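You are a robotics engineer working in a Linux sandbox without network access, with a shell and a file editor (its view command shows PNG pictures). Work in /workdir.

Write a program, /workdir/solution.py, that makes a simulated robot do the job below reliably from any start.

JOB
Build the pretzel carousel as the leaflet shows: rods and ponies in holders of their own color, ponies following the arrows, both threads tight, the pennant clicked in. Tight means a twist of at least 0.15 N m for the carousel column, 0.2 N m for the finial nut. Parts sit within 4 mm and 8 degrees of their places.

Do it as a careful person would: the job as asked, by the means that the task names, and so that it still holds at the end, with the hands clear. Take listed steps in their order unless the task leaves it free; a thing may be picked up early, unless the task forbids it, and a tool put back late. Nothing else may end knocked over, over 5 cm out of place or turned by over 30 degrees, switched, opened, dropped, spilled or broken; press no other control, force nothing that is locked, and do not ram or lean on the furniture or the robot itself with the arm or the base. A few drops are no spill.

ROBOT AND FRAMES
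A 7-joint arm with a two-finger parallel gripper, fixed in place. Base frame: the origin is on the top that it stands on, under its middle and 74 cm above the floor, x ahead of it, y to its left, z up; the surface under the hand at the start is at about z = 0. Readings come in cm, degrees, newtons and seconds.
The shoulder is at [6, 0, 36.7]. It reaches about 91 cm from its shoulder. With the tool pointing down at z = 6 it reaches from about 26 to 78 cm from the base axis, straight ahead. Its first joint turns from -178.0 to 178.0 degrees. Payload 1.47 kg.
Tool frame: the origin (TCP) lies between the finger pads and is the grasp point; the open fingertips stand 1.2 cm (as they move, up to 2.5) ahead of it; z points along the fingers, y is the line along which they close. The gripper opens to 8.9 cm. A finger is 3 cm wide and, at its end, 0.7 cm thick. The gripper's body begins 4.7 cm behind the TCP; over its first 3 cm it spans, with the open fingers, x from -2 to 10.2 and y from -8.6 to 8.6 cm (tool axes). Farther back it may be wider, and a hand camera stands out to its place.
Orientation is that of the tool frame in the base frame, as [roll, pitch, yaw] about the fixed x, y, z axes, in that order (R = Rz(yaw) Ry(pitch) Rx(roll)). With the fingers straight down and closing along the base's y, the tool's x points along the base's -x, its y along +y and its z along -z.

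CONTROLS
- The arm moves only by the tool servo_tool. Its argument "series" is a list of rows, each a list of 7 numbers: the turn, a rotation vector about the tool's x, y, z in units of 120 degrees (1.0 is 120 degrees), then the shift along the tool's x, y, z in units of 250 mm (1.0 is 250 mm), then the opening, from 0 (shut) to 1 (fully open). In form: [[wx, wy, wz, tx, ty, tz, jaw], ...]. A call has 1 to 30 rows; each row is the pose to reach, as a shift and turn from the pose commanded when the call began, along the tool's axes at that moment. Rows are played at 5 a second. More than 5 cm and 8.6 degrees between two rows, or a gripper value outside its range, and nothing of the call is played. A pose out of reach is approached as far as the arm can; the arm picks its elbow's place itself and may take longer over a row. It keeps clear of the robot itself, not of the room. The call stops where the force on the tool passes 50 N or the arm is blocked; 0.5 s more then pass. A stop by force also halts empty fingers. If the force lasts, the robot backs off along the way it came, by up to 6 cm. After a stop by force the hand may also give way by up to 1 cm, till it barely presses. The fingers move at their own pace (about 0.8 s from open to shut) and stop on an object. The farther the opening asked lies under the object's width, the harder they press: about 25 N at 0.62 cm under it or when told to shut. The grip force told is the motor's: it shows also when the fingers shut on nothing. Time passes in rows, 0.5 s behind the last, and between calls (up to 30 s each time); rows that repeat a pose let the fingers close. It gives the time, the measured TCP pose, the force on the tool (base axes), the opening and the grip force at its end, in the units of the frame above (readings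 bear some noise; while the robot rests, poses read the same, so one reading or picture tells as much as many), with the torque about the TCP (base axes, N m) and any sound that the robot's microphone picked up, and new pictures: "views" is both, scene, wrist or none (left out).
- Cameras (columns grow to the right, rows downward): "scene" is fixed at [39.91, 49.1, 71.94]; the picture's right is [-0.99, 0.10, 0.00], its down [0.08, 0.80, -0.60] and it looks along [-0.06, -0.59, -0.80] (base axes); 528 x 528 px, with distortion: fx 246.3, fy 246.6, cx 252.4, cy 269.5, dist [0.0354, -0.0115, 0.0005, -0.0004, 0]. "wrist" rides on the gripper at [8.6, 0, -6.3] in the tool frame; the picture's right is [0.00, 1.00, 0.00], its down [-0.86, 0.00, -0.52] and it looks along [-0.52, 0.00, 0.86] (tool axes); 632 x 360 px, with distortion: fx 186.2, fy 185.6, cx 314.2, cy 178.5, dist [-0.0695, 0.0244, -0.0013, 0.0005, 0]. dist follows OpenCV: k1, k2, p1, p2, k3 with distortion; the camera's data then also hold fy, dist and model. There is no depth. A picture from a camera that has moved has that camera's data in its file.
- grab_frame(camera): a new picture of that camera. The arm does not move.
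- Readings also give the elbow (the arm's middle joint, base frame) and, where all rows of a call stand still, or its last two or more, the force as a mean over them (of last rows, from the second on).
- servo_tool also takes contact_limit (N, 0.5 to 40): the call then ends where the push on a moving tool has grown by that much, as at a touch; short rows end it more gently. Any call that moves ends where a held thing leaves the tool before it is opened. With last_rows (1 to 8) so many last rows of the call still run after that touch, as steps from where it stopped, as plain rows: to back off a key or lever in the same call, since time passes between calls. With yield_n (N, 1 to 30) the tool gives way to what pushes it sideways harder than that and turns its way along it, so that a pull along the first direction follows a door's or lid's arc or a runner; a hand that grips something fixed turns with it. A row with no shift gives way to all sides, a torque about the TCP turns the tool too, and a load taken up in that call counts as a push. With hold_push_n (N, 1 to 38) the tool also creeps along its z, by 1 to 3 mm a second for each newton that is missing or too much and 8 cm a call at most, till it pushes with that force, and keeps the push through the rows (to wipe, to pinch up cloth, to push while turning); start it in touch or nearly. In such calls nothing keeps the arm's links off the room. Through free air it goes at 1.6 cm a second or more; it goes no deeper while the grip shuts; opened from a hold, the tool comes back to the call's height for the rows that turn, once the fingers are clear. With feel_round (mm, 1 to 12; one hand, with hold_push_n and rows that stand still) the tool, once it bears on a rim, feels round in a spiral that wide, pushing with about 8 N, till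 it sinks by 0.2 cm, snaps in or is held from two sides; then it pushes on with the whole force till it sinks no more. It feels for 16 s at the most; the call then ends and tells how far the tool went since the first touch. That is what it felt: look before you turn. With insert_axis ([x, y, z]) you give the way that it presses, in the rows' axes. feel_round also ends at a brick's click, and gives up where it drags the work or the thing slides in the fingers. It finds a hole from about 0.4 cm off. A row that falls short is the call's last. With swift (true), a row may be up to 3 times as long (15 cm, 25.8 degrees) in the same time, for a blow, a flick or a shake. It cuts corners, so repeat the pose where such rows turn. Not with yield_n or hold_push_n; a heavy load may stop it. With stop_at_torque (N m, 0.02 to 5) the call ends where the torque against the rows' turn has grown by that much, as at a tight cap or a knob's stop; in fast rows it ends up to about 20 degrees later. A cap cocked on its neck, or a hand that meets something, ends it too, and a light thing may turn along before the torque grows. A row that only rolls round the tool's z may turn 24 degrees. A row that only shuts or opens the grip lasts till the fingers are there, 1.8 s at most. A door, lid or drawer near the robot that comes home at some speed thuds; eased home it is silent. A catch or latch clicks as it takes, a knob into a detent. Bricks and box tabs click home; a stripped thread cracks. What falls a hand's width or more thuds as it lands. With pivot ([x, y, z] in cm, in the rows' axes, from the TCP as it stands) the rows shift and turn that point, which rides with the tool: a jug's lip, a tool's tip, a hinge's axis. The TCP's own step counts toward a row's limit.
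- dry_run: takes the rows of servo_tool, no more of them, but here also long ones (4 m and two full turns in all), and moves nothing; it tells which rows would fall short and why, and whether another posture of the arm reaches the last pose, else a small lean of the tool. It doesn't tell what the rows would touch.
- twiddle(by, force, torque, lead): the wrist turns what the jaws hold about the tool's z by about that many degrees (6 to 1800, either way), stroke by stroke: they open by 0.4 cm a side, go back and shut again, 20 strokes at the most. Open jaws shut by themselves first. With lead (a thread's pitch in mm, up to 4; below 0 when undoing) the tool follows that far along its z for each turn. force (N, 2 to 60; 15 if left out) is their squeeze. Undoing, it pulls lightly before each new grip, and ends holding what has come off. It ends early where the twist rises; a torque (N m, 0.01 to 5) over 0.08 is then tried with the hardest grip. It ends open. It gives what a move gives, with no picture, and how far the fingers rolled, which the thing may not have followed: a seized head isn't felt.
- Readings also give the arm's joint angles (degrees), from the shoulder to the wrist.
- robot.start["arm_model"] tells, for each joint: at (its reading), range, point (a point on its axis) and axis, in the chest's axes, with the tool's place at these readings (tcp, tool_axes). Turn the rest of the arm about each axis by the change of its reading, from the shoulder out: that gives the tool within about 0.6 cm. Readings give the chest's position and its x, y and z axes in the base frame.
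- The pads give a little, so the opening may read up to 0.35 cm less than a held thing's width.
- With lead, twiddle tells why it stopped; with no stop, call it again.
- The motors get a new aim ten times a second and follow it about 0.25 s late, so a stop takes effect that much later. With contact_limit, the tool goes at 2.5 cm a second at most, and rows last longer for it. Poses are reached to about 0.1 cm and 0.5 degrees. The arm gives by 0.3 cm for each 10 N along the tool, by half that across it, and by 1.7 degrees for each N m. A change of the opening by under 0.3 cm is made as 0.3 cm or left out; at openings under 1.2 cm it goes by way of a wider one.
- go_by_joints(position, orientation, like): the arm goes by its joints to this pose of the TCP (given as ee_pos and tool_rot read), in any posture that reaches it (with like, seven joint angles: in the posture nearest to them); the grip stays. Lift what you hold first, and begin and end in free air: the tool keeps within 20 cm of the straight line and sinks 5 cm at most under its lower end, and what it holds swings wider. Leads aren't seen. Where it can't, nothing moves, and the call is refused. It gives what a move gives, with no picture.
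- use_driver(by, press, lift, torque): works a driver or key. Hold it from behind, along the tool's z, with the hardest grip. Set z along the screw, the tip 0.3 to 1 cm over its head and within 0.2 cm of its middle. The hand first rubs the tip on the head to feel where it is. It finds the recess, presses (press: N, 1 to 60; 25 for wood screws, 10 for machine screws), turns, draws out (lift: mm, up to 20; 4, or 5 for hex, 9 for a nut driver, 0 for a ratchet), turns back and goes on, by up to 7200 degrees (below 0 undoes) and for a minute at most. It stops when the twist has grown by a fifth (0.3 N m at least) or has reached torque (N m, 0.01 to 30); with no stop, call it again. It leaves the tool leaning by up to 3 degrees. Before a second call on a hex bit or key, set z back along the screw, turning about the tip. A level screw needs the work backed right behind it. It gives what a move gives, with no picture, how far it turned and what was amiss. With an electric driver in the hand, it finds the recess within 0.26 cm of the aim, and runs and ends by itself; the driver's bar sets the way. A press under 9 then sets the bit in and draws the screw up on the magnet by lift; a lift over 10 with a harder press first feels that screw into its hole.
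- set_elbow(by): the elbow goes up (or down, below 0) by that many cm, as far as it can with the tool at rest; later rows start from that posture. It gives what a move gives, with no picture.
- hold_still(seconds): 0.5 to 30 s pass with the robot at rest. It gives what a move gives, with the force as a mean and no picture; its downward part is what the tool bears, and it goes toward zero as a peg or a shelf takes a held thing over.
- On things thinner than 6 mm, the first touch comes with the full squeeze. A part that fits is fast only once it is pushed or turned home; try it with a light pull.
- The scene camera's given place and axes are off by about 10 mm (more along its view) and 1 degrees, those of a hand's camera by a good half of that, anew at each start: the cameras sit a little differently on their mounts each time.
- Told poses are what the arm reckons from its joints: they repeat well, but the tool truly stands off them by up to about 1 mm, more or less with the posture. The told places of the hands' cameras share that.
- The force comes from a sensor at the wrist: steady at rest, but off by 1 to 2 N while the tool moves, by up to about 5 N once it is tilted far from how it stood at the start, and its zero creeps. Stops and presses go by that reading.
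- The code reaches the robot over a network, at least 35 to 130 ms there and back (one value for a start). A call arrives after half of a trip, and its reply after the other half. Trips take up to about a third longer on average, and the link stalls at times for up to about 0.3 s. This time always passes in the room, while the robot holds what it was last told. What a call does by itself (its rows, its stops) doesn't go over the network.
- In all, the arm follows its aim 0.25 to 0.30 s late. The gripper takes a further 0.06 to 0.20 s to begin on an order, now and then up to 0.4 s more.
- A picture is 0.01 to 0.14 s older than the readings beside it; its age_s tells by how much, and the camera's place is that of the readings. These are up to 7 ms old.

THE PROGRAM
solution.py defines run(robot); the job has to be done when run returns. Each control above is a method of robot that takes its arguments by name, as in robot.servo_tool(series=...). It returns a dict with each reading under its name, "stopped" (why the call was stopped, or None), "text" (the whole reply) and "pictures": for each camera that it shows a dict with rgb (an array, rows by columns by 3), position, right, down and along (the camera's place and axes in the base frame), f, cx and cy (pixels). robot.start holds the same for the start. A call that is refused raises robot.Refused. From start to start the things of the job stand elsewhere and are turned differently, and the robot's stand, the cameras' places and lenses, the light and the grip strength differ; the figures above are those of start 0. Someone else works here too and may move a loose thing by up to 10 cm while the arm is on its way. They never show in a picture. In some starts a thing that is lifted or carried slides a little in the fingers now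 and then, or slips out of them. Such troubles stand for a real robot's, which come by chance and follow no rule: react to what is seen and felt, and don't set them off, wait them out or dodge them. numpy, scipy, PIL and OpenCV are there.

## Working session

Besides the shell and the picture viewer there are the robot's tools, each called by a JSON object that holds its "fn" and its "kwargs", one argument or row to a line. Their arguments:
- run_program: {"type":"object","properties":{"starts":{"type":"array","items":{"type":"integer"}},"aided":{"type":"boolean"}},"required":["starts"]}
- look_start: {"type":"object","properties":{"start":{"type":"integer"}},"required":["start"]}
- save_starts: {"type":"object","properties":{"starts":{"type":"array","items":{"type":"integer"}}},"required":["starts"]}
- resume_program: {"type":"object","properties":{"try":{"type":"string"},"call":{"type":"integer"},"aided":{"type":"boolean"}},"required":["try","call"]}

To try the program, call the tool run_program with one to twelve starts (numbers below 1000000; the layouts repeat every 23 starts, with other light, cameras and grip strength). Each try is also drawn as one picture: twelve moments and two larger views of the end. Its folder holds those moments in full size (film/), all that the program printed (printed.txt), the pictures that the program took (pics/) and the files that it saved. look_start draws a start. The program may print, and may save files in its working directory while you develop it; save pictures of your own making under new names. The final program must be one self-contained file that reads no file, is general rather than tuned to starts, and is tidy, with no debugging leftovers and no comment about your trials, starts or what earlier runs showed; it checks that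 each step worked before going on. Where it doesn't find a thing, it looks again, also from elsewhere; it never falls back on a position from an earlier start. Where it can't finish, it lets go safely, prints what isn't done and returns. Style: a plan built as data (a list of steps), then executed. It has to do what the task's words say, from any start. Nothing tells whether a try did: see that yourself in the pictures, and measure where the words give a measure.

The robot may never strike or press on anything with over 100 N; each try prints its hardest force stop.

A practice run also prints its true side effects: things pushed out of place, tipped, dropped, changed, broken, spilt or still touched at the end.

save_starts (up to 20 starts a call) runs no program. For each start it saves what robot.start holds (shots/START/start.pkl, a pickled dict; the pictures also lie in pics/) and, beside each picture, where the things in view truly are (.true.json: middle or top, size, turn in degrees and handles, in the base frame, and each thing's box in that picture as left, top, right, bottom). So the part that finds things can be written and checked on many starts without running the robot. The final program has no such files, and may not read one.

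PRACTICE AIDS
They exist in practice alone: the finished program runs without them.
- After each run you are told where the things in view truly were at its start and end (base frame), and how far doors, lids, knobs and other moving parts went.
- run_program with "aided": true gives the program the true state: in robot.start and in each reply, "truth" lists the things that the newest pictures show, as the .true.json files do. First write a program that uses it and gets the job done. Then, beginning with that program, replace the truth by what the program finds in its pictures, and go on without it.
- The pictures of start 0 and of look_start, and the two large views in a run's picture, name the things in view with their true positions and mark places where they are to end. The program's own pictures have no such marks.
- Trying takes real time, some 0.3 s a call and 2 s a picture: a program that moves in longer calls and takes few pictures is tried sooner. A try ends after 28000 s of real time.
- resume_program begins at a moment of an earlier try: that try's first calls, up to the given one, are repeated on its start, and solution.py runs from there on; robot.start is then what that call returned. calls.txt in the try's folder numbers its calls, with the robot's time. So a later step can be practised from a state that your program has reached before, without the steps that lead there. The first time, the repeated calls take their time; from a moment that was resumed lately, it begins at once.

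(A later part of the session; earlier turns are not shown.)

```bash
cd /workdir && cat > lg.py <<'E'
import sys,re,glob
d=sorted(glob.glob('/workdir/runs/%s_start%s'%tuple(sys.argv[1].split(':'))))[0]
L=open(d+'/log.txt').read().split('\n'); a=int(sys.argv[2]); b=int(sys.argv[3]); on=False
for l in L:
    m=re.match(r'(\d+) ',l)
    if m: on=a<=int(m.group(1))<=b
    if on:
        l=re.sub(r"\{'contact_limit': ([\d.]+)\}",r'c\1',l); l=re.sub(r' t [\d.]+','',l); l=l.replace(', ',',').replace('servo ','')
        if 'v' not in sys.argv[4:]: l=re.sub(r' T \[.*?\]','',l)
        if 'q' not in sys.argv[4:]: l=re.sub(r' q \[.*?\]| dq3 -?0','',l)
        if 'mean force' in l: l=re.sub(r"'mean force: \[.*?\]',?",'',l)
        if l.strip() not in('','[]'): print(re.sub(' +',' ',l)[:230])
E
python lg.py 026:3 30 112 v; grep "##" runs/026_start3/log.txt | tail -2
```

```text
30 n1 d0.00 [40.33,-18.77,14.77] [-180.0,0.1,-0.1] F [0.5,-0.1,0.0] T [0.02,0.08,0.0] w 3.36
31 go_by dq 0 [36.06,-43.21,18.42] [179.9,15.1,-177.1] F [0.7,-0.2,0.1] T [0.03,0.13,0.02] w 3.36
32 pic p013
 fit column n137 m0.89 [ 0.09 0.08 -0. ] [ 0. -0. -0.1] | err [-0.16 -0.07] z0 1.5/-0.9 tilt 93
33 c7.0 n5 d11.86 dq3 4 [36.11,-43.15,6.59] [179.9,15.1,-177.1] F [0.7,-0.2,0.1] T [0.03,0.12,0.02] w 3.36
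34 pic p014
 fit column n140 m0.83 [-0.02 0.04 0. ] [-0. 0. 0.1] | err [-0.18 -0.05] z0 1.5/-0.9 tilt 93
35 c7.0 n2 d2.53 dq3 2 [36.07,-43.15,4.04] [-180.0,14.6,-177.5] F [0.6,-0.3,0.2] T [0.03,0.11,0.02] w 3.36
36 c4.0 n4 d0.98 dq3 1 [36.16,-43.13,3.1] [180.0,15.1,-177.0] F [0.7,-0.2,0.2] T [0.02,0.12,0.02] w 3.36
37 n1 d0.00 [36.16,-43.13,3.11] [180.0,15.1,-177.0] F [0.5,-0.4,0.4] T [0.02,0.17,0.04] w 2.21
38 n2 d0.95 [36.07,-43.13,4.05] [-179.9,15.2,-177.0] F [0.5,-0.3,-0.7] T [0.04,0.09,0.02] w 2.21
39 n14 d14.41 dq3 -8 [36.02,-43.22,18.47] [-179.9,15.2,-177.0] F [0.5,-0.3,-0.8] T [0.04,0.08,0.03] w 2.21
40 go_by dq 1 [36.0,-38.93,27.2] [-141.9,16.0,-68.1] F [0.8,-0.9,-0.5] T [0.08,0.14,0.1] w 2.21
41 go_by dq 2 [37.59,-40.11,21.47] [179.3,-78.1,33.4] F [0.4,-1.2,-0.1] T [-0.06,0.15,0.14] w 2.21
42 pic p015
 fit column HELD n89 m0.28 [ 0. -0. -0.] [0. 0. 0.] | err [0.02 0.05] z0 15.5/15.5 tilt 0
 fit column HELD n89 m0.80 [-0.03 0.03 -0.04] [-0. -0.2 0.4] | err [ 0.03 -0.02] z0 15.4/15.5 tilt 0
43 c7.0 n5 d11.93 dq3 -4 [37.47,-40.04,9.54] [179.6,-78.0,33.5] F [0.8,-1.3,0.0] T [-0.06,0.16,0.18] w 2.21
44 pic p016
 fit column HELD n88 m0.82 [-0. 0. 0.] [-0. -0. 0.] | err [ 0.01 -0.04] z0 3.5/3.5 tilt 0
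 fit column HELD n89 m0.82 [ 0. -0.01 -0. ] [ 0. -0. 0.] | err [ 0.01 -0.03] z0 3.5/3.5 tilt 0
45 c7.0 n2 d2.51 [37.63,-40.02,7.03] [177.5,-77.8,35.2] F [0.6,-1.3,0.0] T [-0.06,0.16,0.17] w 2.21
46 c7.0 n2 d0.10 [37.56,-40.15,7.0] [176.5,-78.3,36.6] F [0.8,-1.3,0.0] T [-0.07,0.17,0.18] w 2.21
47 c3.0 n8 d1.69 [37.57,-40.11,6.03] [178.8,-78.4,34.3] F [0.3,-1.1,1.3] T [-0.07,0.19,0.14] w 2.21
 ['stopped in row 6: TOUCH']
48 n1 d0.00 [37.55,-39.99,5.96] [178.9,-78.5,34.2] F [0.7,-1.4,1.0] T [-0.08,0.19,0.19] w 3.36
49 n2 d1.08 [37.55,-40.13,7.07] [178.8,-78.4,34.3] F [0.5,-1.5,0.9] T [-0.07,0.16,0.17] w 3.36
50 n13 d14.39 dq3 4 [37.61,-40.07,21.49] [178.6,-78.3,34.4] F [0.8,-1.4,0.6] T [-0.05,0.14,0.18] w 3.36
51 n1 d0.00 [37.62,-40.07,21.47] [178.6,-78.3,34.5] F [0.7,-1.4,0.7] T [-0.06,0.15,0.17] w 2.75
52 go_by dq 1 [36.91,-36.47,25.46] [-178.0,-37.1,57.1] F [0.6,-0.8,0.7] T [0.05,0.1,0.05] w 2.75
53 go_by dq 1 [39.17,-39.05,29.22] [179.9,0.0,77.7] F [0.5,0.0,0.1] T [0.0,0.06,-0.02] w 2.75
54 pic p017
 fit column n150 m0.59 [-0.03 -0.06 0. ] [-0. 0. -0.] | err [-0.04 -0.02] z0 0.0/0.0 tilt 0
55 c7.0 n5 d11.91 [39.14,-39.09,17.31] [179.9,0.0,77.7] F [0.5,0.0,0.2] T [0.01,0.07,0.01] w 2.75
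56 pic p018
 fit column n150 m0.57 [ 0.04 -0.07 -0. ] [0. 0. 0.] | err [-0.01 -0.1 ] z0 0.0/0.0 tilt 0
57 c7.0 n2 d2.50 [39.18,-39.17,14.81] [-180.0,-0.1,78.2] F [0.5,-0.1,0.3] T [0.02,0.07,0.0] w 2.75
58 c4.0 n4 d1.00 [39.27,-39.2,13.79] [-179.6,0.2,77.7] F [0.5,-0.2,0.2] T [0.04,0.06,0.0] w 2.75
59 n1 d0.00 [39.16,-39.23,13.81] [-179.7,0.2,77.7] F [0.4,-0.2,0.2] T [0.02,0.03,0.0] w 1.55
60 n2 d1.00 [39.22,-39.16,14.76] [-179.6,0.2,77.7] F [0.3,0.1,-0.8] T [-0.01,0.05,0.0] w 1.55
61 n14 d14.45 [39.14,-39.12,29.28] [-179.6,0.2,77.7] F [0.5,-0.2,-0.7] T [0.02,0.07,0.0] w 1.55
62 go_by dq 1 [18.64,-35.61,29.49] [-180.0,0.1,-86.6] F [0.5,-0.4,-0.8] T [0.06,0.07,0.0] w 1.55
63 pic p019
 fit column HELD n117 m0.38 [-0. -0. -0.] [ 0. -0. 0.] | err [-0.06 0.04] z0 15.7/15.7 tilt 0
 fit column HELD n117 m0.81 [0.26 0.04 0.16] [-0.2 -1.1 0. ] | err [-0.1 -0.13] z0 15.5/15.7 tilt 0
 fit base n307 m0.97 [-0.03 0.08 -0. ] [-0. -0. -0.1] | err [-0.09 -0.05] z0 0.0/0.0 tilt 0 dyaw -0.7
64 c7.0 n4 d8.93 dq3 -1 [18.6,-35.2,20.56] [-179.8,-1.1,-86.5] F [0.5,0.0,-0.6] T [0.01,0.08,0.0] w 1.55
65 pic p020
 fit column HELD n118 m0.67 [-0. 0. 0.] [-0. -0. 0.] | err [-0.12 -0.13] z0 6.6/6.8 tilt 1
 fit column HELD n117 m0.65 [-0.06 0.01 -0.04] [-0. 0.1 0. ] | err [-0.13 -0.08] z0 6.6/6.8 tilt 1
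 fit base n313 m0.94 [ 0.01 -0.03 -0. ] [-0. -0. 0.1] | err [-0.08 -0.08] z0 0.0/0.0 tilt 0 dyaw -0.6
66 c7.0 n2 d1.69 [18.62,-35.33,18.87] [-179.9,-0.7,-86.5] F [0.4,-0.2,-0.3] T [0.03,0.06,0.01] w 1.55
67 c7.0 n2 d0.06 [18.74,-35.32,18.87] [-179.9,-0.7,-86.5] F [0.5,-0.1,-0.4] T [0.02,0.07,0.01] w 1.55
68 c7.0 n2 d0.11 [18.56,-35.23,18.93] [-179.8,-1.2,-87.0] F [0.5,-0.1,-0.6] T [0.01,0.07,0.0] w 1.55
69 c7.0 n2 d0.11 [18.72,-35.3,18.9] [-179.4,-0.6,-86.5] F [0.3,-0.2,-0.6] T [0.03,0.05,0.0] w 1.55
70 c3.0 n11 d2.31 [18.65,-35.39,16.92] [-179.9,-0.9,-86.5] F [1.5,-3.6,-3.3] T [-0.07,0.1,0.01] w 1.6
 ['stopped in row 10: TOUCH']
71 twidd {'by': 1800,'torque': 0.12,'lead': 1.35} [18.68,-35.56,16.61] [-179.7,0.5,132.5] F [0.4,-0.3,0.0] T [0.04,0.05,0.01] w 2.48
 ['fingers rolled: 1040.0','strokes: 7']
72 twidd {'by': 1800,'torque': 0.12,'lead': 1.35} [18.66,-35.58,16.41] [-179.8,-0.7,-155.6] F [0.3,-0.2,0.0] T [0.02,0.04,0.01] w 2.48
 ['fingers rolled: 481.0','strokes: 5','stopped: the twist at the wrist rose to the torque asked for']
73 n1 d0.00 [18.66,-35.58,16.41] [-179.8,-0.7,-155.6] F [0.2,-0.2,0.0] T [0.02,0.03,0.01] w 2.79
74 n4 d2.48 [18.59,-35.26,18.9] [-179.8,-0.7,-155.6] F [0.4,-0.1,-0.2] T [0.01,0.06,0.0] w 2.79
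75 n10 d10.62 dq3 3 [18.69,-35.64,29.5] [-179.8,-0.7,-155.6] F [0.3,-0.2,-0.1] T [0.02,0.03,0.0] w 2.79
76 n1 d0.00 [18.69,-35.64,29.49] [-179.8,-0.7,-155.6] F [0.2,-0.4,-0.1] T [0.05,0.03,0.0] w 3.4
77 go_by dq 0 [18.01,-36.3,24.4] [179.9,45.0,-131.5] F [0.4,-1.1,0.4] T [0.06,0.08,0.08] w 3.4
78 pic p021
 fit base n288 m0.76 [-0.03 0.1 -0. ] [ 0. 0. -0.2] | err [-0.11 0.12] z0 0.0/0.0 tilt 0 dyaw 0.2
 fit column n128 m0.76 [-0.01 0.02 -0. ] [ 0.7 -0.4 0. ] | err [-0.18 0.03] z0 2.6/2.6 tilt 0
79 c7.0 n5 d10.28 dq3 1 [17.94,-36.2,14.19] [179.9,45.7,-131.8] F [0.4,-1.0,0.6] T [0.04,0.09,0.07] w 3.4
80 pic p022
 fit base n432 m0.59 [-0.02 -0.06 -0. ] [ 0. 0. -0.2] | err [-0.12 0.06] z0 0.0/0.0 tilt 0 dyaw 0.0
 fit column n127 m0.82 [ 0.02 0.01 -0. ] [-1.7 1.3 0. ] | err [0.02 0.23] z0 2.6/2.6 tilt 0
81 c7.0 n2 d1.75 [18.04,-36.09,12.39] [-179.9,44.0,-132.3] F [0.5,-1.3,0.5] T [0.08,0.1,0.1] w 3.4
82 c4.0 n6 d1.74 [18.12,-36.06,10.69] [179.6,43.6,-132.1] F [0.5,-1.3,0.7] T [0.07,0.1,0.11] w 3.4
83 n1 d0.00 [18.15,-36.07,10.69] [179.7,43.6,-132.0] F [1.5,-2.0,0.6] T [0.04,0.06,0.08] w 2.21
84 n3 d0.11 [18.13,-36.06,10.69] [179.7,43.7,-134.5] F [1.0,-0.3,3.5] T [0.11,0.06,0.3] w 2.21
85 n4 d0.11 [18.09,-36.04,10.68] [179.7,43.8,-138.2] F [0.6,0.0,6.5] T [0.16,0.09,0.33] w 2.21
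86 n3 d0.10 [18.09,-36.0,10.66] [-179.7,43.3,-140.6] F [1.1,-0.6,8.3] T [0.17,0.05,0.27] w 2.21
87 n3 d0.09 [18.05,-36.01,10.63] [179.7,43.9,-143.9] F [1.0,-0.9,8.1] T [0.08,-0.04,0.31] w 2.16
88 n3 d0.09 [18.04,-35.98,10.61] [180.0,43.3,-146.7] F [1.7,-1.7,10.0] T [0.09,-0.04,0.3] w 2.16
89 n3 d0.09 [18.01,-35.96,10.59] [179.8,43.7,-149.7] F [1.9,-1.8,10.0] T [0.04,0.0,0.34] w 2.16
90 n1 d0.00 [18.01,-35.95,10.59] [179.9,43.7,-149.7] F [0.4,-1.2,0.3] T [0.09,0.1,0.11] w 3.4
91 n4 d0.21 [18.05,-35.87,10.4] [178.8,43.6,-133.3] F [0.5,-1.1,0.3] T [0.09,0.08,0.09] w 3.4
92 n3 d2.06 [18.08,-36.08,12.41] [178.8,43.6,-133.3] F [0.3,-1.1,0.3] T [0.08,0.06,0.07] w 3.4
93 n12 d12.02 dq3 -2 [18.0,-36.25,24.43] [178.8,43.5,-133.3] F [0.5,-1.3,0.5] T [0.08,0.1,0.1] w 3.4
94 pic p023
 fit base n305 m0.80 [-0.01 0.05 -0. ] [0. 0. 0.1] | err [-0.13 0.11] z0 0.0/0.0 tilt 0 dyaw 0.2
 fit column n135 m0.81 [-0.05 -0.04 -0. ] [ 0.6 -0.4 -0. ] | err [-0.1 0.15] z0 2.6/2.6 tilt 0
## step 2: the column is in place [246s]
95 n1 d0.00 [18.01,-36.25,24.41] [178.8,43.6,-133.3] F [0.5,-1.2,0.4] T [0.08,0.09,0.1] w 3.89
96 go_by dq 0 [0.69,-53.32,18.98] [168.3,-16.7,-112.0] F [-0.1,0.1,-0.1] T [-0.03,-0.02,0.01] w 3.89
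97 go_by dq 2 [16.86,-52.26,19.0] [179.8,-36.1,-61.6] F [-0.2,-0.2,-0.1] T [-0.01,0.02,0.07] w 3.89
98 pic p024
 fit rod guide n159 m1.00 [0.05 0.01 0. ] [ 0. 0. -0.3] | err [-0.08 -0.04] z0 -0.0/0.0 tilt 0 dyaw 0.1
99 c7.0 n5 d11.90 dq3 -17 [17.08,-52.18,7.12] [180.0,-35.9,-61.7] F [0.0,0.1,0.0] T [-0.04,0.04,0.04] w 3.89
100 pic p025
 fit rod guide n124 m0.94 [ 0.04 -0.02 -0. ] [-0. -0. 0.2] | err [-0.04 -0.06] z0 -0.0/0.0 tilt 0 dyaw 0.3
101 c7.0 n2 d2.52 [16.99,-52.24,4.59] [180.0,-35.9,-61.7] F [-0.1,-0.1,0.0] T [-0.02,0.04,0.06] w 3.89
102 c4.0 n4 d0.99 [17.04,-52.23,3.58] [180.0,-35.9,-61.7] F [0.1,0.3,-0.1] T [-0.07,0.06,0.02] w 3.89
103 n1 d0.00 [17.05,-52.22,3.56] [-180.0,-35.9,-62.2] F [0.0,0.0,0.0] T [-0.02,0.05,0.04] w 2.79
104 n2 d1.04 [16.98,-52.17,4.59] [-180.0,-35.9,-62.2] F [0.0,-0.2,-0.5] T [-0.02,0.04,0.06] w 2.79
105 n14 d14.41 dq3 23 [16.83,-52.2,19.0] [-179.7,-36.1,-62.0] F [0.0,0.0,-0.3] T [-0.03,0.05,0.04] w 2.79
106 go_by dq 0 [18.73,-35.05,26.74] [179.9,-36.1,-116.8] F [-0.5,0.9,-0.4] T [-0.12,-0.05,0.08] w 2.79
107 pic p026
 fit rod guide HELD n118 m0.61 [-0. -0. -0.] [-0. 0. 0.] | err [-0.1 -0.09] z0 23.2/23.1 tilt 0 dyaw -0.9
 fit rod guide HELD n119 m0.97 [-0. 0.04 0.07] [ 0. -0.2 -0.3] | err [-0.16 -0.1 ] z0 23.1/23.1 tilt 0 dyaw -0.6
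 fit base n0 m0.00 [0. 0. 0.] [0. 0. 0.] | err [-0.13 0.11] z0 0.0/0.0 tilt 0 dyaw 0.2
108 c7.0 n2 d2.42 dq3 1 [18.91,-35.12,24.29] [180.0,-36.1,-116.7] F [-0.3,0.4,-0.4] T [-0.07,-0.03,0.07] w 2.79
109 pic p027
 fit rod guide HELD n119 m0.90 [0. 0. 0.] [ 0. -0. 0.] | err [-0.17 -0.07] z0 20.7/20.7 tilt 0 dyaw -0.5
 fit rod guide HELD n117 m0.96 [-0.02 0. -0.04] [ 0.1 0.1 -0.2] | err [-0.15 -0.04] z0 20.7/20.7 tilt 0 dyaw -0.3
 fit base n0 m0.00 [0. 0. 0.] [0. 0. 0.] | err [-0.13 0.11] z0 0.0/0.0 tilt 0 dyaw 0.2
110 c7.0 n2 d0.11 [18.77,-35.03,24.29] [-179.5,-35.7,-117.6] F [-0.4,0.4,-0.4] T [-0.08,-0.02,0.07] w 2.79
111 c7.0 n2 d0.08 [18.88,-35.01,24.38] [-179.9,-36.0,-117.3] F [-0.5,0.4,-0.6] T [-0.09,-0.04,0.09] w 2.79
112 c3.0 n30 d7.14 dq3 1 [18.87,-35.13,19.59] [-179.8,-36.3,-117.3] F [-0.3,-0.4,-0.7] T [-0.13,-0.02,0.07] w 2.79
 ['stopped in row 21: TOUCH']
## not done: step 5 failed for the yellow pony [692s]
## end real 692s cpu 27s mem 211
```

```bash
cd /workdir && python lg.py 026:3 112 140 | cut -c1-170; echo; python lg.py 026:3 268 319 q| cut -c1-170; python lg.py 026:0 30 66 q | cut -c1-170
```

```text
112 c3.0 n30 d7.14 dq3 1 [18.87,-35.13,19.59] [-179.8,-36.3,-117.3] F [-0.3,-0.4,-0.7] w 2.79
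 ['stopped in row 21: TOUCH']
113 {'hold_push_n': 5,'feel_round': 4,'insert_axis': [-0.59,0.0,0.81]} n3 d0.00 [18.82,-35.14,14.44] [-179.8,-36.4,-117.4] F [-1.4,-2.8,1.3] w 2.79
114 n1 d0.00 [18.89,-35.01,14.34] [-179.8,-36.4,-117.4] F [-0.4,0.5,-0.3] w 3.89
115 n10 d9.98 dq3 -2 [18.85,-35.1,24.33] [-179.8,-36.4,-117.4] F [-0.5,0.6,-0.3] w 3.89
116 n3 d2.37 dq3 -1 [18.77,-34.98,26.68] [-179.8,-36.4,-117.5] F [-0.3,0.6,-0.3] w 3.89
117 pic p028
 fit base n338 m0.76 [-0. -0.22 0. ] [-0. -0. 0.] | err [-0.13 -0.1 ] z0 0.0/0.0 tilt 0 dyaw 0.2
 fit rod guide n142 m0.62 [-0.01 0.01 0. ] [ 0.4 -0. 0.2] | err [-0.14 -0.2 ] z0 10.4/10.4 tilt 0 dyaw -4.7
## step 3: the rod guide is in place [298s]
118 n1 d0.00 [18.8,-34.99,26.66] [-179.8,-36.4,-117.1] F [-0.4,0.5,-0.1] w 2.6
119 go_by dq 0 [34.41,-18.96,28.6] [-179.8,-0.1,-131.1] F [0.0,0.5,0.0] w 2.6
120 pic p029
 fit rod rack n144 m0.86 [-0.06 0.08 -0. ] [ 0. 0. -0.3] 
 fit pink rod n69 m0.68 [ 0.06 -0.1 -0. ] [ 0.5 -0.5 0. ] | err [-0.08 -0.26] z0 1.2/1.2 tilt 0
121 c7.0 n5 d11.10 dq3 -1 [34.37,-19.11,17.5] [179.8,0.7,-131.4] F [0.1,0.0,0.2] w 2.6
122 pic p030
 fit rod rack n139 m0.62 [-0.03 0.12 -0. ] [ 0. -0. 0.1] 
 fit pink rod n74 m0.65 [ 0.02 -0.08 -0. ] [ 0.4 -0.4 -0. ] | err [-0.14 -0.24] z0 1.2/1.2 tilt 0
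123 c7.0 n2 d0.90 [34.38,-19.1,16.6] [-179.9,1.1,-131.4] F [0.1,0.0,0.3] w 2.6
124 c4.0 n8 d2.60 [34.24,-19.13,14.03] [-180.0,1.2,-130.9] F [0.1,0.0,0.3] w 2.6
125 n1 d0.00 [34.25,-19.13,14.03] [-180.0,1.2,-130.9] F [0.1,-0.1,0.3] w 1.24
126 n4 d2.57 [34.25,-19.19,16.64] [179.8,1.5,-130.9] F [0.1,-0.2,-0.2] w 1.2
127 n11 d11.97 [34.41,-18.93,28.61] [179.8,1.4,-130.9] F [0.0,-0.1,-0.1] w 1.2
128 go_by dq 2 [16.41,-32.38,28.32] [-179.9,0.1,-72.1] F [0.3,0.0,0.0] w 1.2
129 pic p031
 fit pink rod HELD n66 m0.20 [-0. 0. 0.] [-0. -0. -0.] | err [ 0.02 -0.17] z0 15.5/15.5 tilt 1
 fit pink rod HELD n64 m0.64 [-0.25 0. 0.15] [ 0. -1.7 0. ] | err [-0.12 0.27] z0 15.3/15.5 tilt 1
 fit base n403 m0.78 [-0.03 0.11 -0. ] [ 0. -0. 0.2] | err [-0.16 0.01] z0 0.0/0.0 tilt 0 dyaw 0.4
130 c7.0 n3 d3.43 [16.44,-32.37,24.89] [179.9,-1.8,-71.6] F [0.0,0.3,0.0] w 1.2
131 pic p032
 fit pink rod HELD n64 m0.59 [-0. -0. -0.] [ 0. -0. 0.] | err [-0.14 0.15] z0 11.9/12.0 tilt 3
 fit pink rod HELD n64 m0.67 [-0.07 0.02 0.11] [-0.1 0.6 -0. ] | err [-0.17 0.14] z0 11.8/12.0 tilt 3
 fit base n386 m0.74 [-0.01 -0.02 -0. ] [ 0. -0. 0.1] | err [-0.17 -0.02] z0 -0.0/0.0 tilt 0 dyaw 0.5
132 c7.0 n2 d0.14 [16.37,-32.59,24.87] [179.9,-1.8,-71.6] F [0.2,0.1,0.2] w 1.2
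133 c7.0 n2 d0.10 [16.35,-32.48,24.87] [179.9,-1.8,-71.1] F [0.1,0.1,-0.1] w 1.2
134 c3.0 n30 d7.24 dq3 -1 [16.42,-32.5,17.59] [179.9,-1.8,-71.6] F [-0.2,0.0,-0.1] w 1.2
135 c3.0 n13 d2.96 [16.45,-32.56,17.0] [179.9,-1.8,-71.6] F [0.0,-0.2,0.4] w 1.2
 ['stopped in row 5: TOUCH']
136 {'hold_push_n': 5,'feel_round': 4,'insert_axis': [-0.03,-0.0,1.0]} n3 d0.00 [16.5,-32.52,15.4] [180.0,-0.7,-71.5] F [-0.3,0.3,0.4] w 1.2
 ['the tool went since the first touch: [0.04,0.08,-1.59]','stopped in row 3: it sank and bears again,or is held from two sides']
137 n1 d0.00 [16.5,-32.52,15.39] [180.0,-0.7,-71.5] F [-0.2,0.3,0.0] w 2.6
138 n9 d9.50 [16.35,-32.49,24.91] [180.0,-0.8,-71.6] F [-0.1,0.2,-0.2] w 2.6
139 n4 d3.40 [16.42,-32.34,28.35] [180.0,-0.8,-71.6] F [-0.2,-0.1,-0.2] w 2.6
140 pic p033
 fit base n404 m0.72 [ 0.04 0.03 -0. ] [ 0. -0. -0.3] | err [-0.13 0.01] z0 -0.0/0.0 tilt 0 dyaw 0.1
 fit pink rod n28 m0.57 [-0.01 -0.01 -0. ] [ 0.2 -0.1 -0. ] | err [-0.03 -0.07] z0 2.6/2.6 tilt 0
## step 4: the pink rod is in place [343s]

268 n13 d13.21 dq3 0 [29.56,-1.76,20.39] [-179.6,31.8,9.7] F [-1.1,0.7,-0.3] w 5.27 q [-1,-7,1,146,-5,72,-7]
269 go_by dq 1 [18.11,-28.06,20.01] [-180.0,30.0,93.3] F [-1.3,0.6,-0.3] w 5.27 q [-46,-34,-31,175,-80,22,-96]
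270 pic p061
 fit blue pony HELD n48 m0.31 [ 0. -0. -0.] [ 0. 0. -0.] | err [ 0.02 -0.46] z0 15.4/15.4 tilt 2 dyaw 0.3
 fit blue pony HELD n47 m0.68 [ 0.2 0.01 -0.06] [ 0. 4.2 -0. ] | err [ 0.01 -0.13] z0 15.4/15.4 tilt 2 dyaw 0.3
 fit base n343 m0.65 [ 0.15 0.02 -0. ] [-0. 0. 0.1] | err [-0. -0.1] z0 -0.0/0.0 tilt 0 dyaw 0.4
271 c7.0 n5 d9.26 dq3 -5 [18.26,-28.27,10.76] [-179.8,34.4,93.5] F [-1.1,0.8,-0.2] w 5.27 q [-29,1,-36,163,-143,20,-17]
272 pic p062
 fit blue pony HELD n47 m0.70 [0. 0. 0.] [-0. 0. -0.] | err [-0.04 -0.18] z0 6.1/6.1 tilt 3 dyaw 0.4
 fit blue pony HELD n46 m0.80 [ 0.11 -0. -0.08] [ 0. 1. -0.] | err [-0.05 -0.01] z0 6.1/6.1 tilt 3 dyaw 0.4
 fit base n290 m0.56 [-0.02 0.01 -0. ] [-0. -0. -0.4] | err [-0.02 -0.08] z0 -0.0/0.0 tilt 0 dyaw 0.0
273 c7.0 n2 d1.51 dq3 2 [18.35,-28.18,9.23] [179.5,34.3,92.7] F [-1.3,0.7,-0.2] w 5.27 q [-29,6,-33,162,-148,21,-6]
274 c7.0 n2 d0.10 dq3 -0 [18.26,-28.31,9.2] [-179.8,34.4,93.1] F [-1.0,0.7,-0.3] w 5.27 q [-29,6,-33,161,-148,21,-8]
275 c3.0 n12 d2.61 dq3 2 [18.33,-28.31,8.22] [-179.9,34.4,93.0] F [-1.3,0.8,-0.4] w 5.27 q [-29,10,-31,160,-150,22,-2]
 ['stopped in row 6: TOUCH']
276 {'hold_push_n': 5,'feel_round': 4,'insert_axis': [0.56,0.0,0.83]} n3 d0.00 dq3 2 [18.37,-28.07,7.15] [-179.5,34.7,93.9] F [-1.0,0.7,0.2] w 5.25 q [-29,13,-29,160,-152
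 ['the tool went since the first touch: [0.05,0.2,-0.01]','stopped in row 3: it sank and bears again,or is held from two sides']
277 n1 d0.00 dq3 0 [18.37,-28.07,7.15] [-179.5,34.7,93.9] F [-0.9,0.8,-0.4] w 6.51 q [-29,13,-29,160,-152,24,2]
278 n3 d2.11 dq3 -4 [18.3,-28.24,9.27] [-179.5,34.7,93.9] F [-1.0,0.8,-0.4] w 6.51 q [-29,6,-33,162,-148,22,-8]
279 n10 d10.71 dq3 6 [18.02,-28.04,19.94] [-179.4,34.7,93.9] F [-1.0,0.6,-0.2] w 6.51 q [-49,-33,-27,176,-93,20,-84]
280 pic p063
 fit base n383 m0.60 [-0.04 -0.08 -0. ] [-0. -0. 0.9] | err [ 0.04 -0.16] z0 -0.0/0.0 tilt 0 dyaw -0.1
 fit blue pony n45 m0.64 [-0.02 0.22 -0. ] [-1.6 -0. -0. ] | err [ 0.02 -0.14] z0 2.6/2.6 tilt 6 dyaw -0.1
## step 5: the blue pony is in place [627s]
281 n1 d0.00 dq3 0 [18.03,-28.05,19.94] [-179.4,34.7,93.9] F [-1.0,0.6,-0.1] w 6.51 q [-49,-33,-27,176,-93,20,-84]
282 go_by dq 1 [27.22,6.63,20.35] [-180.0,22.0,9.2] F [-0.9,0.6,-0.2] w 6.51 q [15,-19,1,156,3,64,4]
283 pic p064
 fit pony tray n98 m0.70 [ 0.48 -0.01 -0. ] [0. 0. 0.1] 
 fit blue pony n46 m0.85 [ 0.27 0.08 -0. ] [-0.1 1.3 0.1] | err [-0.01 -0.1 ] z0 1.0/1.0 tilt 0 dyaw -0.5
284 c7.0 n5 d11.36 dq3 0 [28.12,6.7,9.02] [179.9,23.1,9.3] F [-0.8,0.5,-0.1] w 6.51 q [14,6,1,157,3,40,3]
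285 pic p065
 fit pony tray n62 m0.73 [-0.39 0.17 0. ] [-0. 0. 0.] 
 fit blue pony n45 m0.31 [ 0.24 -0.08 -0. ] [ 0.1 1.4 -0.1] | err [-0.09 -0. ] z0 1.0/1.0 tilt 0 dyaw -0.6
286 c7.0 n2 d1.96 dq3 1 [27.62,6.95,7.13] [-179.5,23.5,10.0] F [-1.0,0.5,0.0] w 6.51 q [14,10,2,157,4,36,2]
287 c4.0 n6 d1.61 dq3 0 [27.67,6.9,5.55] [180.0,23.1,9.3] F [-1.0,0.5,0.1] w 6.51 q [15,14,2,157,4,32,3]
288 n1 d0.00 dq3 -0 [27.7,6.84,5.56] [179.9,23.1,9.3] F [-1.5,0.4,3.6] w 5.27 q [14,14,1,157,4,32,3]
289 n3 d1.56 dq3 0 [27.61,6.93,7.09] [179.9,23.1,9.3] F [-0.8,0.7,-0.1] w 5.27 q [15,10,1,157,4,35,3]
290 n13 d13.24 dq3 -0 [27.27,6.65,20.33] [179.9,23.1,9.3] F [-0.7,0.6,-0.3] w 5.27 q [14,-18,1,155,3,65,4]
291 go_by dq 4 [36.32,-15.92,27.86] [-179.9,22.4,-38.5] F [-0.8,0.3,0.0] w 5.27 q [-27,-3,-3,127,3,78,7]
292 go_by dq 2 [19.11,-43.31,19.92] [179.9,22.1,-86.3] F [-0.5,-0.1,-0.1] w 5.27 q [-73,22,-2,108,5,72,8]
293 pic p066
 fit blue pony HELD n47 m0.30 [ 0. -0. -0.] [ 0. 0. -0.] | err [-0.1 0.35] z0 15.4/15.3 tilt 2 dyaw -0.3
 fit blue pony HELD n49 m0.69 [ 0.22 -0.01 -0. ] [ 0.1 2.4 -0. ] | err [-0.08 0.08] z0 15.3/15.3 tilt 2 dyaw -0.3
 fit base n331 m0.70 [-0.1 0.2 -0. ] [ 0. 0. -0.6] | err [-0.06 0.04] z0 -0.0/0.0 tilt 0 dyaw -0.6
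294 c7.0 n5 d9.18 dq3 -0 [19.05,-42.95,10.74] [-179.9,24.2,-86.4] F [-0.4,-0.2,0.3] w 5.27 q [-73,33,-3,108,7,62,7]
295 pic p067
 fit blue pony HELD n49 m0.65 [-0. -0. -0.] [ 0. -0. -0.] | err [-0.14 0.1 ] z0 6.1/6.1 tilt 2 dyaw -0.4
 fit blue pony HELD n49 m0.71 [-0.04 0.01 0.05] [-0. 2.6 0. ] | err [-0.15 0.08] z0 6.1/6.1 tilt 2 dyaw -0.4
 fit base n223 m0.65 [-0.03 -0.04 -0. ] [ 0. -0. 0.2] | err [-0.09 -0. ] z0 -0.0/0.0 tilt 0 dyaw -0.4
296 c7.0 n2 d1.49 dq3 -0 [18.93,-42.93,9.25] [179.6,24.1,-86.6] F [-0.6,0.1,0.2] w 5.27 q [-73,35,-3,108,7,61,7]
297 c7.0 n2 d0.06 dq3 0 [19.04,-42.98,9.25] [-179.9,24.2,-86.4] F [-0.5,0.0,0.1] w 5.27 q [-73,35,-3,108,7,61,6]
298 c3.0 n12 d2.66 dq3 -0 [19.03,-42.99,8.22] [-179.9,24.2,-86.4] F [-0.9,0.3,0.7] w 5.27 q [-73,36,-3,108,7,60,6]
 ['stopped in row 6: TOUCH']
299 {'hold_push_n': 5,'feel_round': 4,'insert_axis': [0.41,0.0,0.91]} n3 d0.00 dq3 -1 [19.05,-42.88,7.18] [178.6,24.6,-86.8] F [-1.2,-0.2,0.5] w 5.27 q [-72,38,-3,107,7,5
 ['the tool went since the first touch: [0.03,0.11,-1.04]','stopped in row 3: it sank and bears again,or is held from two sides']
300 n1 d0.00 dq3 0 [19.05,-42.87,7.17] [178.6,24.6,-86.8] F [-0.5,-0.1,0.0] w 6.51 q [-72,38,-3,107,7,59,7]
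301 n3 d2.09 dq3 -0 [19.03,-43.1,9.24] [178.6,24.6,-86.8] F [-0.6,-0.2,0.1] w 6.51 q [-72,36,-4,107,6,62,7]
302 n10 d10.69 dq3 -1 [19.09,-43.22,19.92] [178.6,24.6,-86.8] F [-0.6,-0.1,0.0] w 6.51 q [-70,25,-5,105,6,75,8]
303 pic p068
 fit base n392 m0.66 [-0. 0.02 -0. ] [ 0. 0. -0.3] | err [-0.09 0.02] z0 -0.0/0.0 tilt 0 dyaw -0.7
 fit blue pony n45 m0.93 [ 0.05 0. -0. ] [-0.1 0. 0.3] | err [-0.11 -0.09] z0 2.6/2.6 tilt 0 dyaw -0.4
## step 5: the blue pony is in place [669s]
304 n1 d0.00 dq3 0 [19.09,-43.21,19.89] [178.6,24.6,-86.8] F [-0.6,-0.1,0.0] w 6.51 q [-70,25,-5,105,6,75,8]
305 go_by dq 2 [50.65,-39.42,23.55] [-138.6,9.6,-125.1] F [-0.8,-0.1,0.0] w 6.51 q [-49,18,12,121,86,6,6]
306 go_by dq 0 [40.63,-24.9,18.98] [-155.5,1.6,-157.1] F [-0.6,0.8,-0.1] w 6.51 q [-39,14,21,129,129,-29,2]
307 go_by dq 1 [22.93,-2.61,22.77] [-179.5,-30.0,-170.5] F [-0.7,0.5,-0.3] w 6.51 q [-28,11,30,137,170,-64,1]
308 go_by dq 2 [22.89,-2.63,16.7] [-179.9,-30.2,-170.6] F [-1.1,0.9,-0.2] w 6.51 q [-25,22,28,137,164,-55,8]
309 pic p069
 fit pony tray n78 m0.86 [ 0.72 0.07 -0. ] [0. 0. 0.4] 
 fit yellow pony n46 m0.63 [ 0.02 -0.03 -0. ] [ 0. -0.2 -0. ] | err [-0.09 -0.13] z0 1.0/1.0 tilt 0 dyaw -0.2
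310 c7.0 n4 d7.66 dq3 -5 [23.59,-2.59,9.17] [180.0,-29.6,-170.1] F [-1.1,0.8,-0.4] w 6.51 q [-19,35,24,134,157,-46,15]
311 pic p070
 fit pony tray n76 m0.68 [ 0.06 0.06 -0. ] [ 0. -0. 0.4] 
 fit yellow pony n46 m0.83 [-0.07 0.02 -0. ] [-0. -0.6 0. ] | err [-0.11 -0.04] z0 1.0/1.0 tilt 0 dyaw 0.2
312 c7.0 n2 d1.99 dq3 -1 [23.6,-2.49,7.17] [-180.0,-29.2,-170.1] F [-1.2,0.9,-0.2] w 6.51 q [-18,38,22,133,155,-43,17]
313 c4.0 n5 d1.59 dq3 -1 [23.56,-2.55,5.58] [180.0,-29.1,-169.6] F [-1.0,0.7,-0.2] w 6.51 q [-16,41,21,132,154,-41,18]
314 n1 d0.00 dq3 0 [23.6,-2.59,5.61] [-179.8,-29.2,-169.8] F [-0.9,0.7,-0.2] w 5.27 q [-16,41,21,132,154,-41,18]
315 n3 d1.57 dq3 1 [23.59,-2.48,7.11] [-179.8,-29.2,-169.7] F [-1.0,0.8,-0.6] w 5.27 q [-17,39,22,134,155,-43,17]
316 n10 d9.69 dq3 7 [22.81,-2.61,16.76] [-179.7,-29.2,-169.8] F [-1.0,0.6,-0.5] w 5.27 q [-26,21,30,138,164,-54,8]
317 go_by dq 2 [25.44,-15.82,33.73] [-170.4,-46.8,-156.3] F [-1.4,1.0,-0.7] w 5.27 q [-31,12,25,125,146,-86,-16]
318 go_by dq 7 [19.97,-41.65,28.24] [-175.5,-42.0,-95.9] F [-1.1,0.9,-0.5] w 5.27 q [-53,-4,5,145,100,-26,-63]
319 go_by_joints REFUSED it found no way there; nothing moved
## step 5: go_by_joints was refused: it found no way there; nothing moved [689s]
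30 n1 d0.00 dq3 0 [12.68,-21.13,14.85] [179.9,-0.1,-179.9] F [-0.1,0.1,0.2] w 2.0 q [-92,-31,28,177,26,34,91]
31 go_by dq 2 [16.33,-32.49,20.9] [179.8,-0.1,-179.9] F [0.1,-0.3,0.1] w 2.0 q [-98,-15,26,152,10,42,100]
32 go_by dq 1 [30.08,-10.48,21.29] [-179.9,29.9,-30.1] F [-0.5,-0.4,0.1] w 2.0 q [-27,-4,1,142,3,73,3]
33 pic p013
 fit base n349 m0.93 [-0. 0.04 -0. ] [ 0. -0. -0.1] | err [0.03 0.03] z0 0.0/0.0 tilt 0 dyaw -0.5
34 c7.0 n6 d14.33 dq3 0 [23.93,-6.97,8.91] [180.0,30.0,-30.8] F [-0.2,-0.5,0.3] w 2.0 q [-26,7,1,158,4,45,2]
35 pic p014
 fit base n318 m0.76 [-0.01 -0.05 -0. ] [0. 0. 0.1] | err [ 0.03 -0.02] z0 0.0/0.0 tilt 0 dyaw -0.4
36 c7.0 n2 d2.55 dq3 0 [22.81,-6.23,6.65] [-180.0,30.1,-30.3] F [-0.1,-0.6,0.1] w 2.0 q [-25,11,2,160,5,39,2]
37 c4.0 n4 d0.95 dq3 -0 [22.83,-6.35,5.71] [-179.9,30.1,-30.3] F [-0.1,-0.6,0.2] w 2.0 q [-25,14,2,160,5,37,2]
38 n1 d0.00 dq3 0 [22.84,-6.32,5.71] [-179.9,30.1,-30.2] F [0.6,1.0,0.2] w 0.75 q [-25,14,2,160,5,37,2]
39 n2 d0.99 dq3 -0 [22.84,-6.28,6.77] [180.0,30.0,-30.3] F [-0.5,-0.5,-11.1] w 0.75 q [-25,10,2,160,5,39,2]
40 n15 d16.75 dq3 -2 [30.03,-10.57,21.19] [180.0,30.1,-30.4] F [-0.5,-0.4,-11.2] w 0.75 q [-26,-4,0,142,2,73,3]
41 go_by dq 1 [17.58,-26.63,26.48] [178.4,26.1,-22.2] F [-0.4,-0.2,-11.5] w 0.75 q [-56,-13,1,141,-16,74,-26]
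42 go_by dq 3 [-0.69,-32.61,21.13] [-179.9,29.9,-10.4] F [-0.6,-0.3,-11.2] w 0.75 q [-83,-9,-3,149,-37,54,-49]
43 pic p015
 fit base HELD n264 m0.29 [-0. 0. 0.] [ 0. -0. 0.] | err [ 0.16 -0.04] z0 15.4/14.3 tilt 5 dyaw -1.5
 fit base HELD n263 m0.36 [-0.05 -0. 0.09] [-0.1 -0. -0.1] | err [ 0.07 -0.03] z0 15.4/14.3 tilt 5 dyaw -1.2
44 c7.0 n5 d11.92 dq3 -4 [-0.69,-32.72,9.18] [-180.0,30.3,-10.4] F [-0.2,-0.6,-11.4] w 0.75 q [-82,14,-6,148,-52,37,-31]
45 pic p016
 fit base HELD n264 m0.26 [ 0. 0. -0.] [0. 0. 0.] | err [ 0.13 -0.05] z0 3.5/2.3 tilt 5 dyaw -1.4
 fit base HELD n263 m0.32 [-0.07 0. 0.08] [-0.1 -0.1 -0.2] | err [ 0.03 -0.04] z0 3.4/2.3 tilt 5 dyaw -1.2
46 c7.0 n2 d2.47 dq3 -1 [-0.73,-32.65,6.69] [-180.0,30.3,-10.4] F [-0.5,-0.3,-11.5] w 0.75 q [-82,19,-8,147,-55,34,-27]
47 c7.0 n2 d0.03 dq3 -0 [-0.8,-32.71,6.72] [-179.9,29.7,-10.3] F [-0.3,-0.5,-11.3] w 0.75 q [-82,19,-8,147,-55,33,-28]
48 c3.0 n8 d1.73 dq3 2 [-0.7,-32.66,5.82] [180.0,30.1,-10.4] F [-0.3,-0.2,-10.8] w 0.75 q [-84,21,-6,146,-57,33,-25]
 ['stopped in row 6: TOUCH']
49 n1 d0.00 dq3 -0 [-0.7,-32.67,5.82] [180.0,30.1,-10.4] F [-0.4,-0.5,0.1] w 2.03 q [-84,21,-6,146,-57,33,-25]
50 n2 d0.89 dq3 0 [-0.73,-32.64,6.68] [180.0,30.1,-10.4] F [-0.4,-0.6,-0.1] w 2.03 q [-84,19,-6,147,-56,34,-26]
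51 n14 d14.42 dq3 2 [-0.74,-32.63,21.12] [179.9,30.0,-10.4] F [-0.4,-0.5,-0.1] w 2.03 q [-82,-9,-4,149,-37,54,-49]
52 pic p017
 fit base n325 m0.90 [-0. -0.04 -0. ] [ 0. -0. 1.] | err [ 0.01 -0.04] z0 -0.0/0.0 tilt 0 dyaw -0.4
## step 1: the base is in place [142s]
53 n1 d0.00 dq3 0 [-0.74,-32.64,21.1] [179.9,30.1,-10.4] F [-0.5,-0.5,-0.2] w 3.45 q [-82,-9,-4,149,-37,54,-49]
54 go_by dq 2 [41.02,-8.9,19.92] [179.2,30.4,93.3] F [-0.4,0.0,-0.8] w 3.45 q [-1,-7,0,152,-48,43,-57]
55 go_by dq 4 [15.73,36.28,18.57] [179.8,30.0,-161.3] F [0.3,0.3,0.7] w 3.45 q [79,-6,4,154,-58,32,-65]
56 pic p018
 fit column n99 m0.90 [-0.07 -0.12 0. ] [-0. 0. -0.5] | err [-0.17 0.03] z0 1.5/-0.9 tilt 93
57 c7.0 n5 d11.90 dq3 -4 [15.76,36.33,6.7] [-179.9,30.0,-161.4] F [0.1,0.2,0.6] w 3.45 q [81,20,0,146,-90,26,-31]
58 pic p019
 fit column n126 m0.80 [0.03 0. 0. ] [-0. 0. 0.2] | err [-0.14 0. ] z0 1.5/-0.9 tilt 93
59 c7.0 n2 d2.53 dq3 0 [15.72,36.3,4.12] [-179.9,30.0,-161.4] F [0.0,0.2,0.5] w 3.45 q [81,25,0,143,-96,27,-24]
60 c4.0 n4 d0.95 dq3 0 [15.75,36.22,3.13] [-179.9,30.0,-161.4] F [-0.1,0.1,0.6] w 3.45 q [81,27,0,142,-98,27,-22]
61 n1 d0.00 dq3 0 [15.74,36.24,3.26] [-179.9,30.0,-161.4] F [0.1,0.4,0.8] w 2.2 q [81,27,0,142,-98,27,-22]
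62 n2 d0.91 dq3 0 [15.64,36.26,4.08] [-179.8,30.0,-161.4] F [0.0,0.2,0.0] w 2.2 q [81,25,0,143,-96,27,-24]
63 n14 d14.49 dq3 4 [15.8,36.25,18.59] [-179.9,30.0,-161.4] F [0.1,0.2,-0.1] w 2.2 q [79,-6,5,154,-57,32,-65]
64 go_by_joints REFUSED it found no way there; nothing moved
## step 2: go_by_joints was refused: it found no way there; nothing moved [162s]
65 go_by_joints REFUSED it found no way there; nothing moved
## step 2: go_by_joints was refused: it found no way there; nothing moved [163s]
66 go_by_joints REFUSED it found no way there; nothing moved
## step 2: go_by_joints was refused: it found no way there; nothing moved [164s]
```

```bash
cd /workdir && tail -8 runs/026_start0/calls.txt | cut -c1-400; tail -9 runs/026_start3/calls.txt | cut -c1-400; ls runs/026_start0 | head -80 | tr '\n' ' '
```

```text
56 127.0 s grab_frame
57 133.4 s servo_tool
58 133.5 s grab_frame
59 135.4 s servo_tool
60 136.8 s servo_tool
61 138.0 s servo_tool
62 139.0 s servo_tool
63 142.4 s servo_tool
310 665.7 s servo_tool
311 665.8 s grab_frame
312 667.4 s servo_tool
313 668.9 s servo_tool
314 670.6 s servo_tool
315 671.8 s servo_tool
316 674.3 s servo_tool
317 675.8 s go_by_joints
318 677.7 s go_by_joints
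calls.txt film film.png log.txt p000.pkl p001.pkl p002.pkl p003.pkl p004.pkl p005.pkl p006.pkl p007.pkl p008.pkl p009.pkl p010.pkl p011.pkl p012.pkl p013.pkl p014.pkl p015.pkl p016.pkl p017.pkl p018.pkl p019.pkl pics printed.txt s000.pkl s001.pkl s002.pkl s003.pkl s004.pkl s005.pkl s006.pkl s007.pkl s008.pkl s009.pkl s010.pkl s011.pkl s012.pkl s013.pkl s014.pkl s015.pkl s016.pkl s017.pkl s018.pkl s019.pkl solution.py start.pkl 
```

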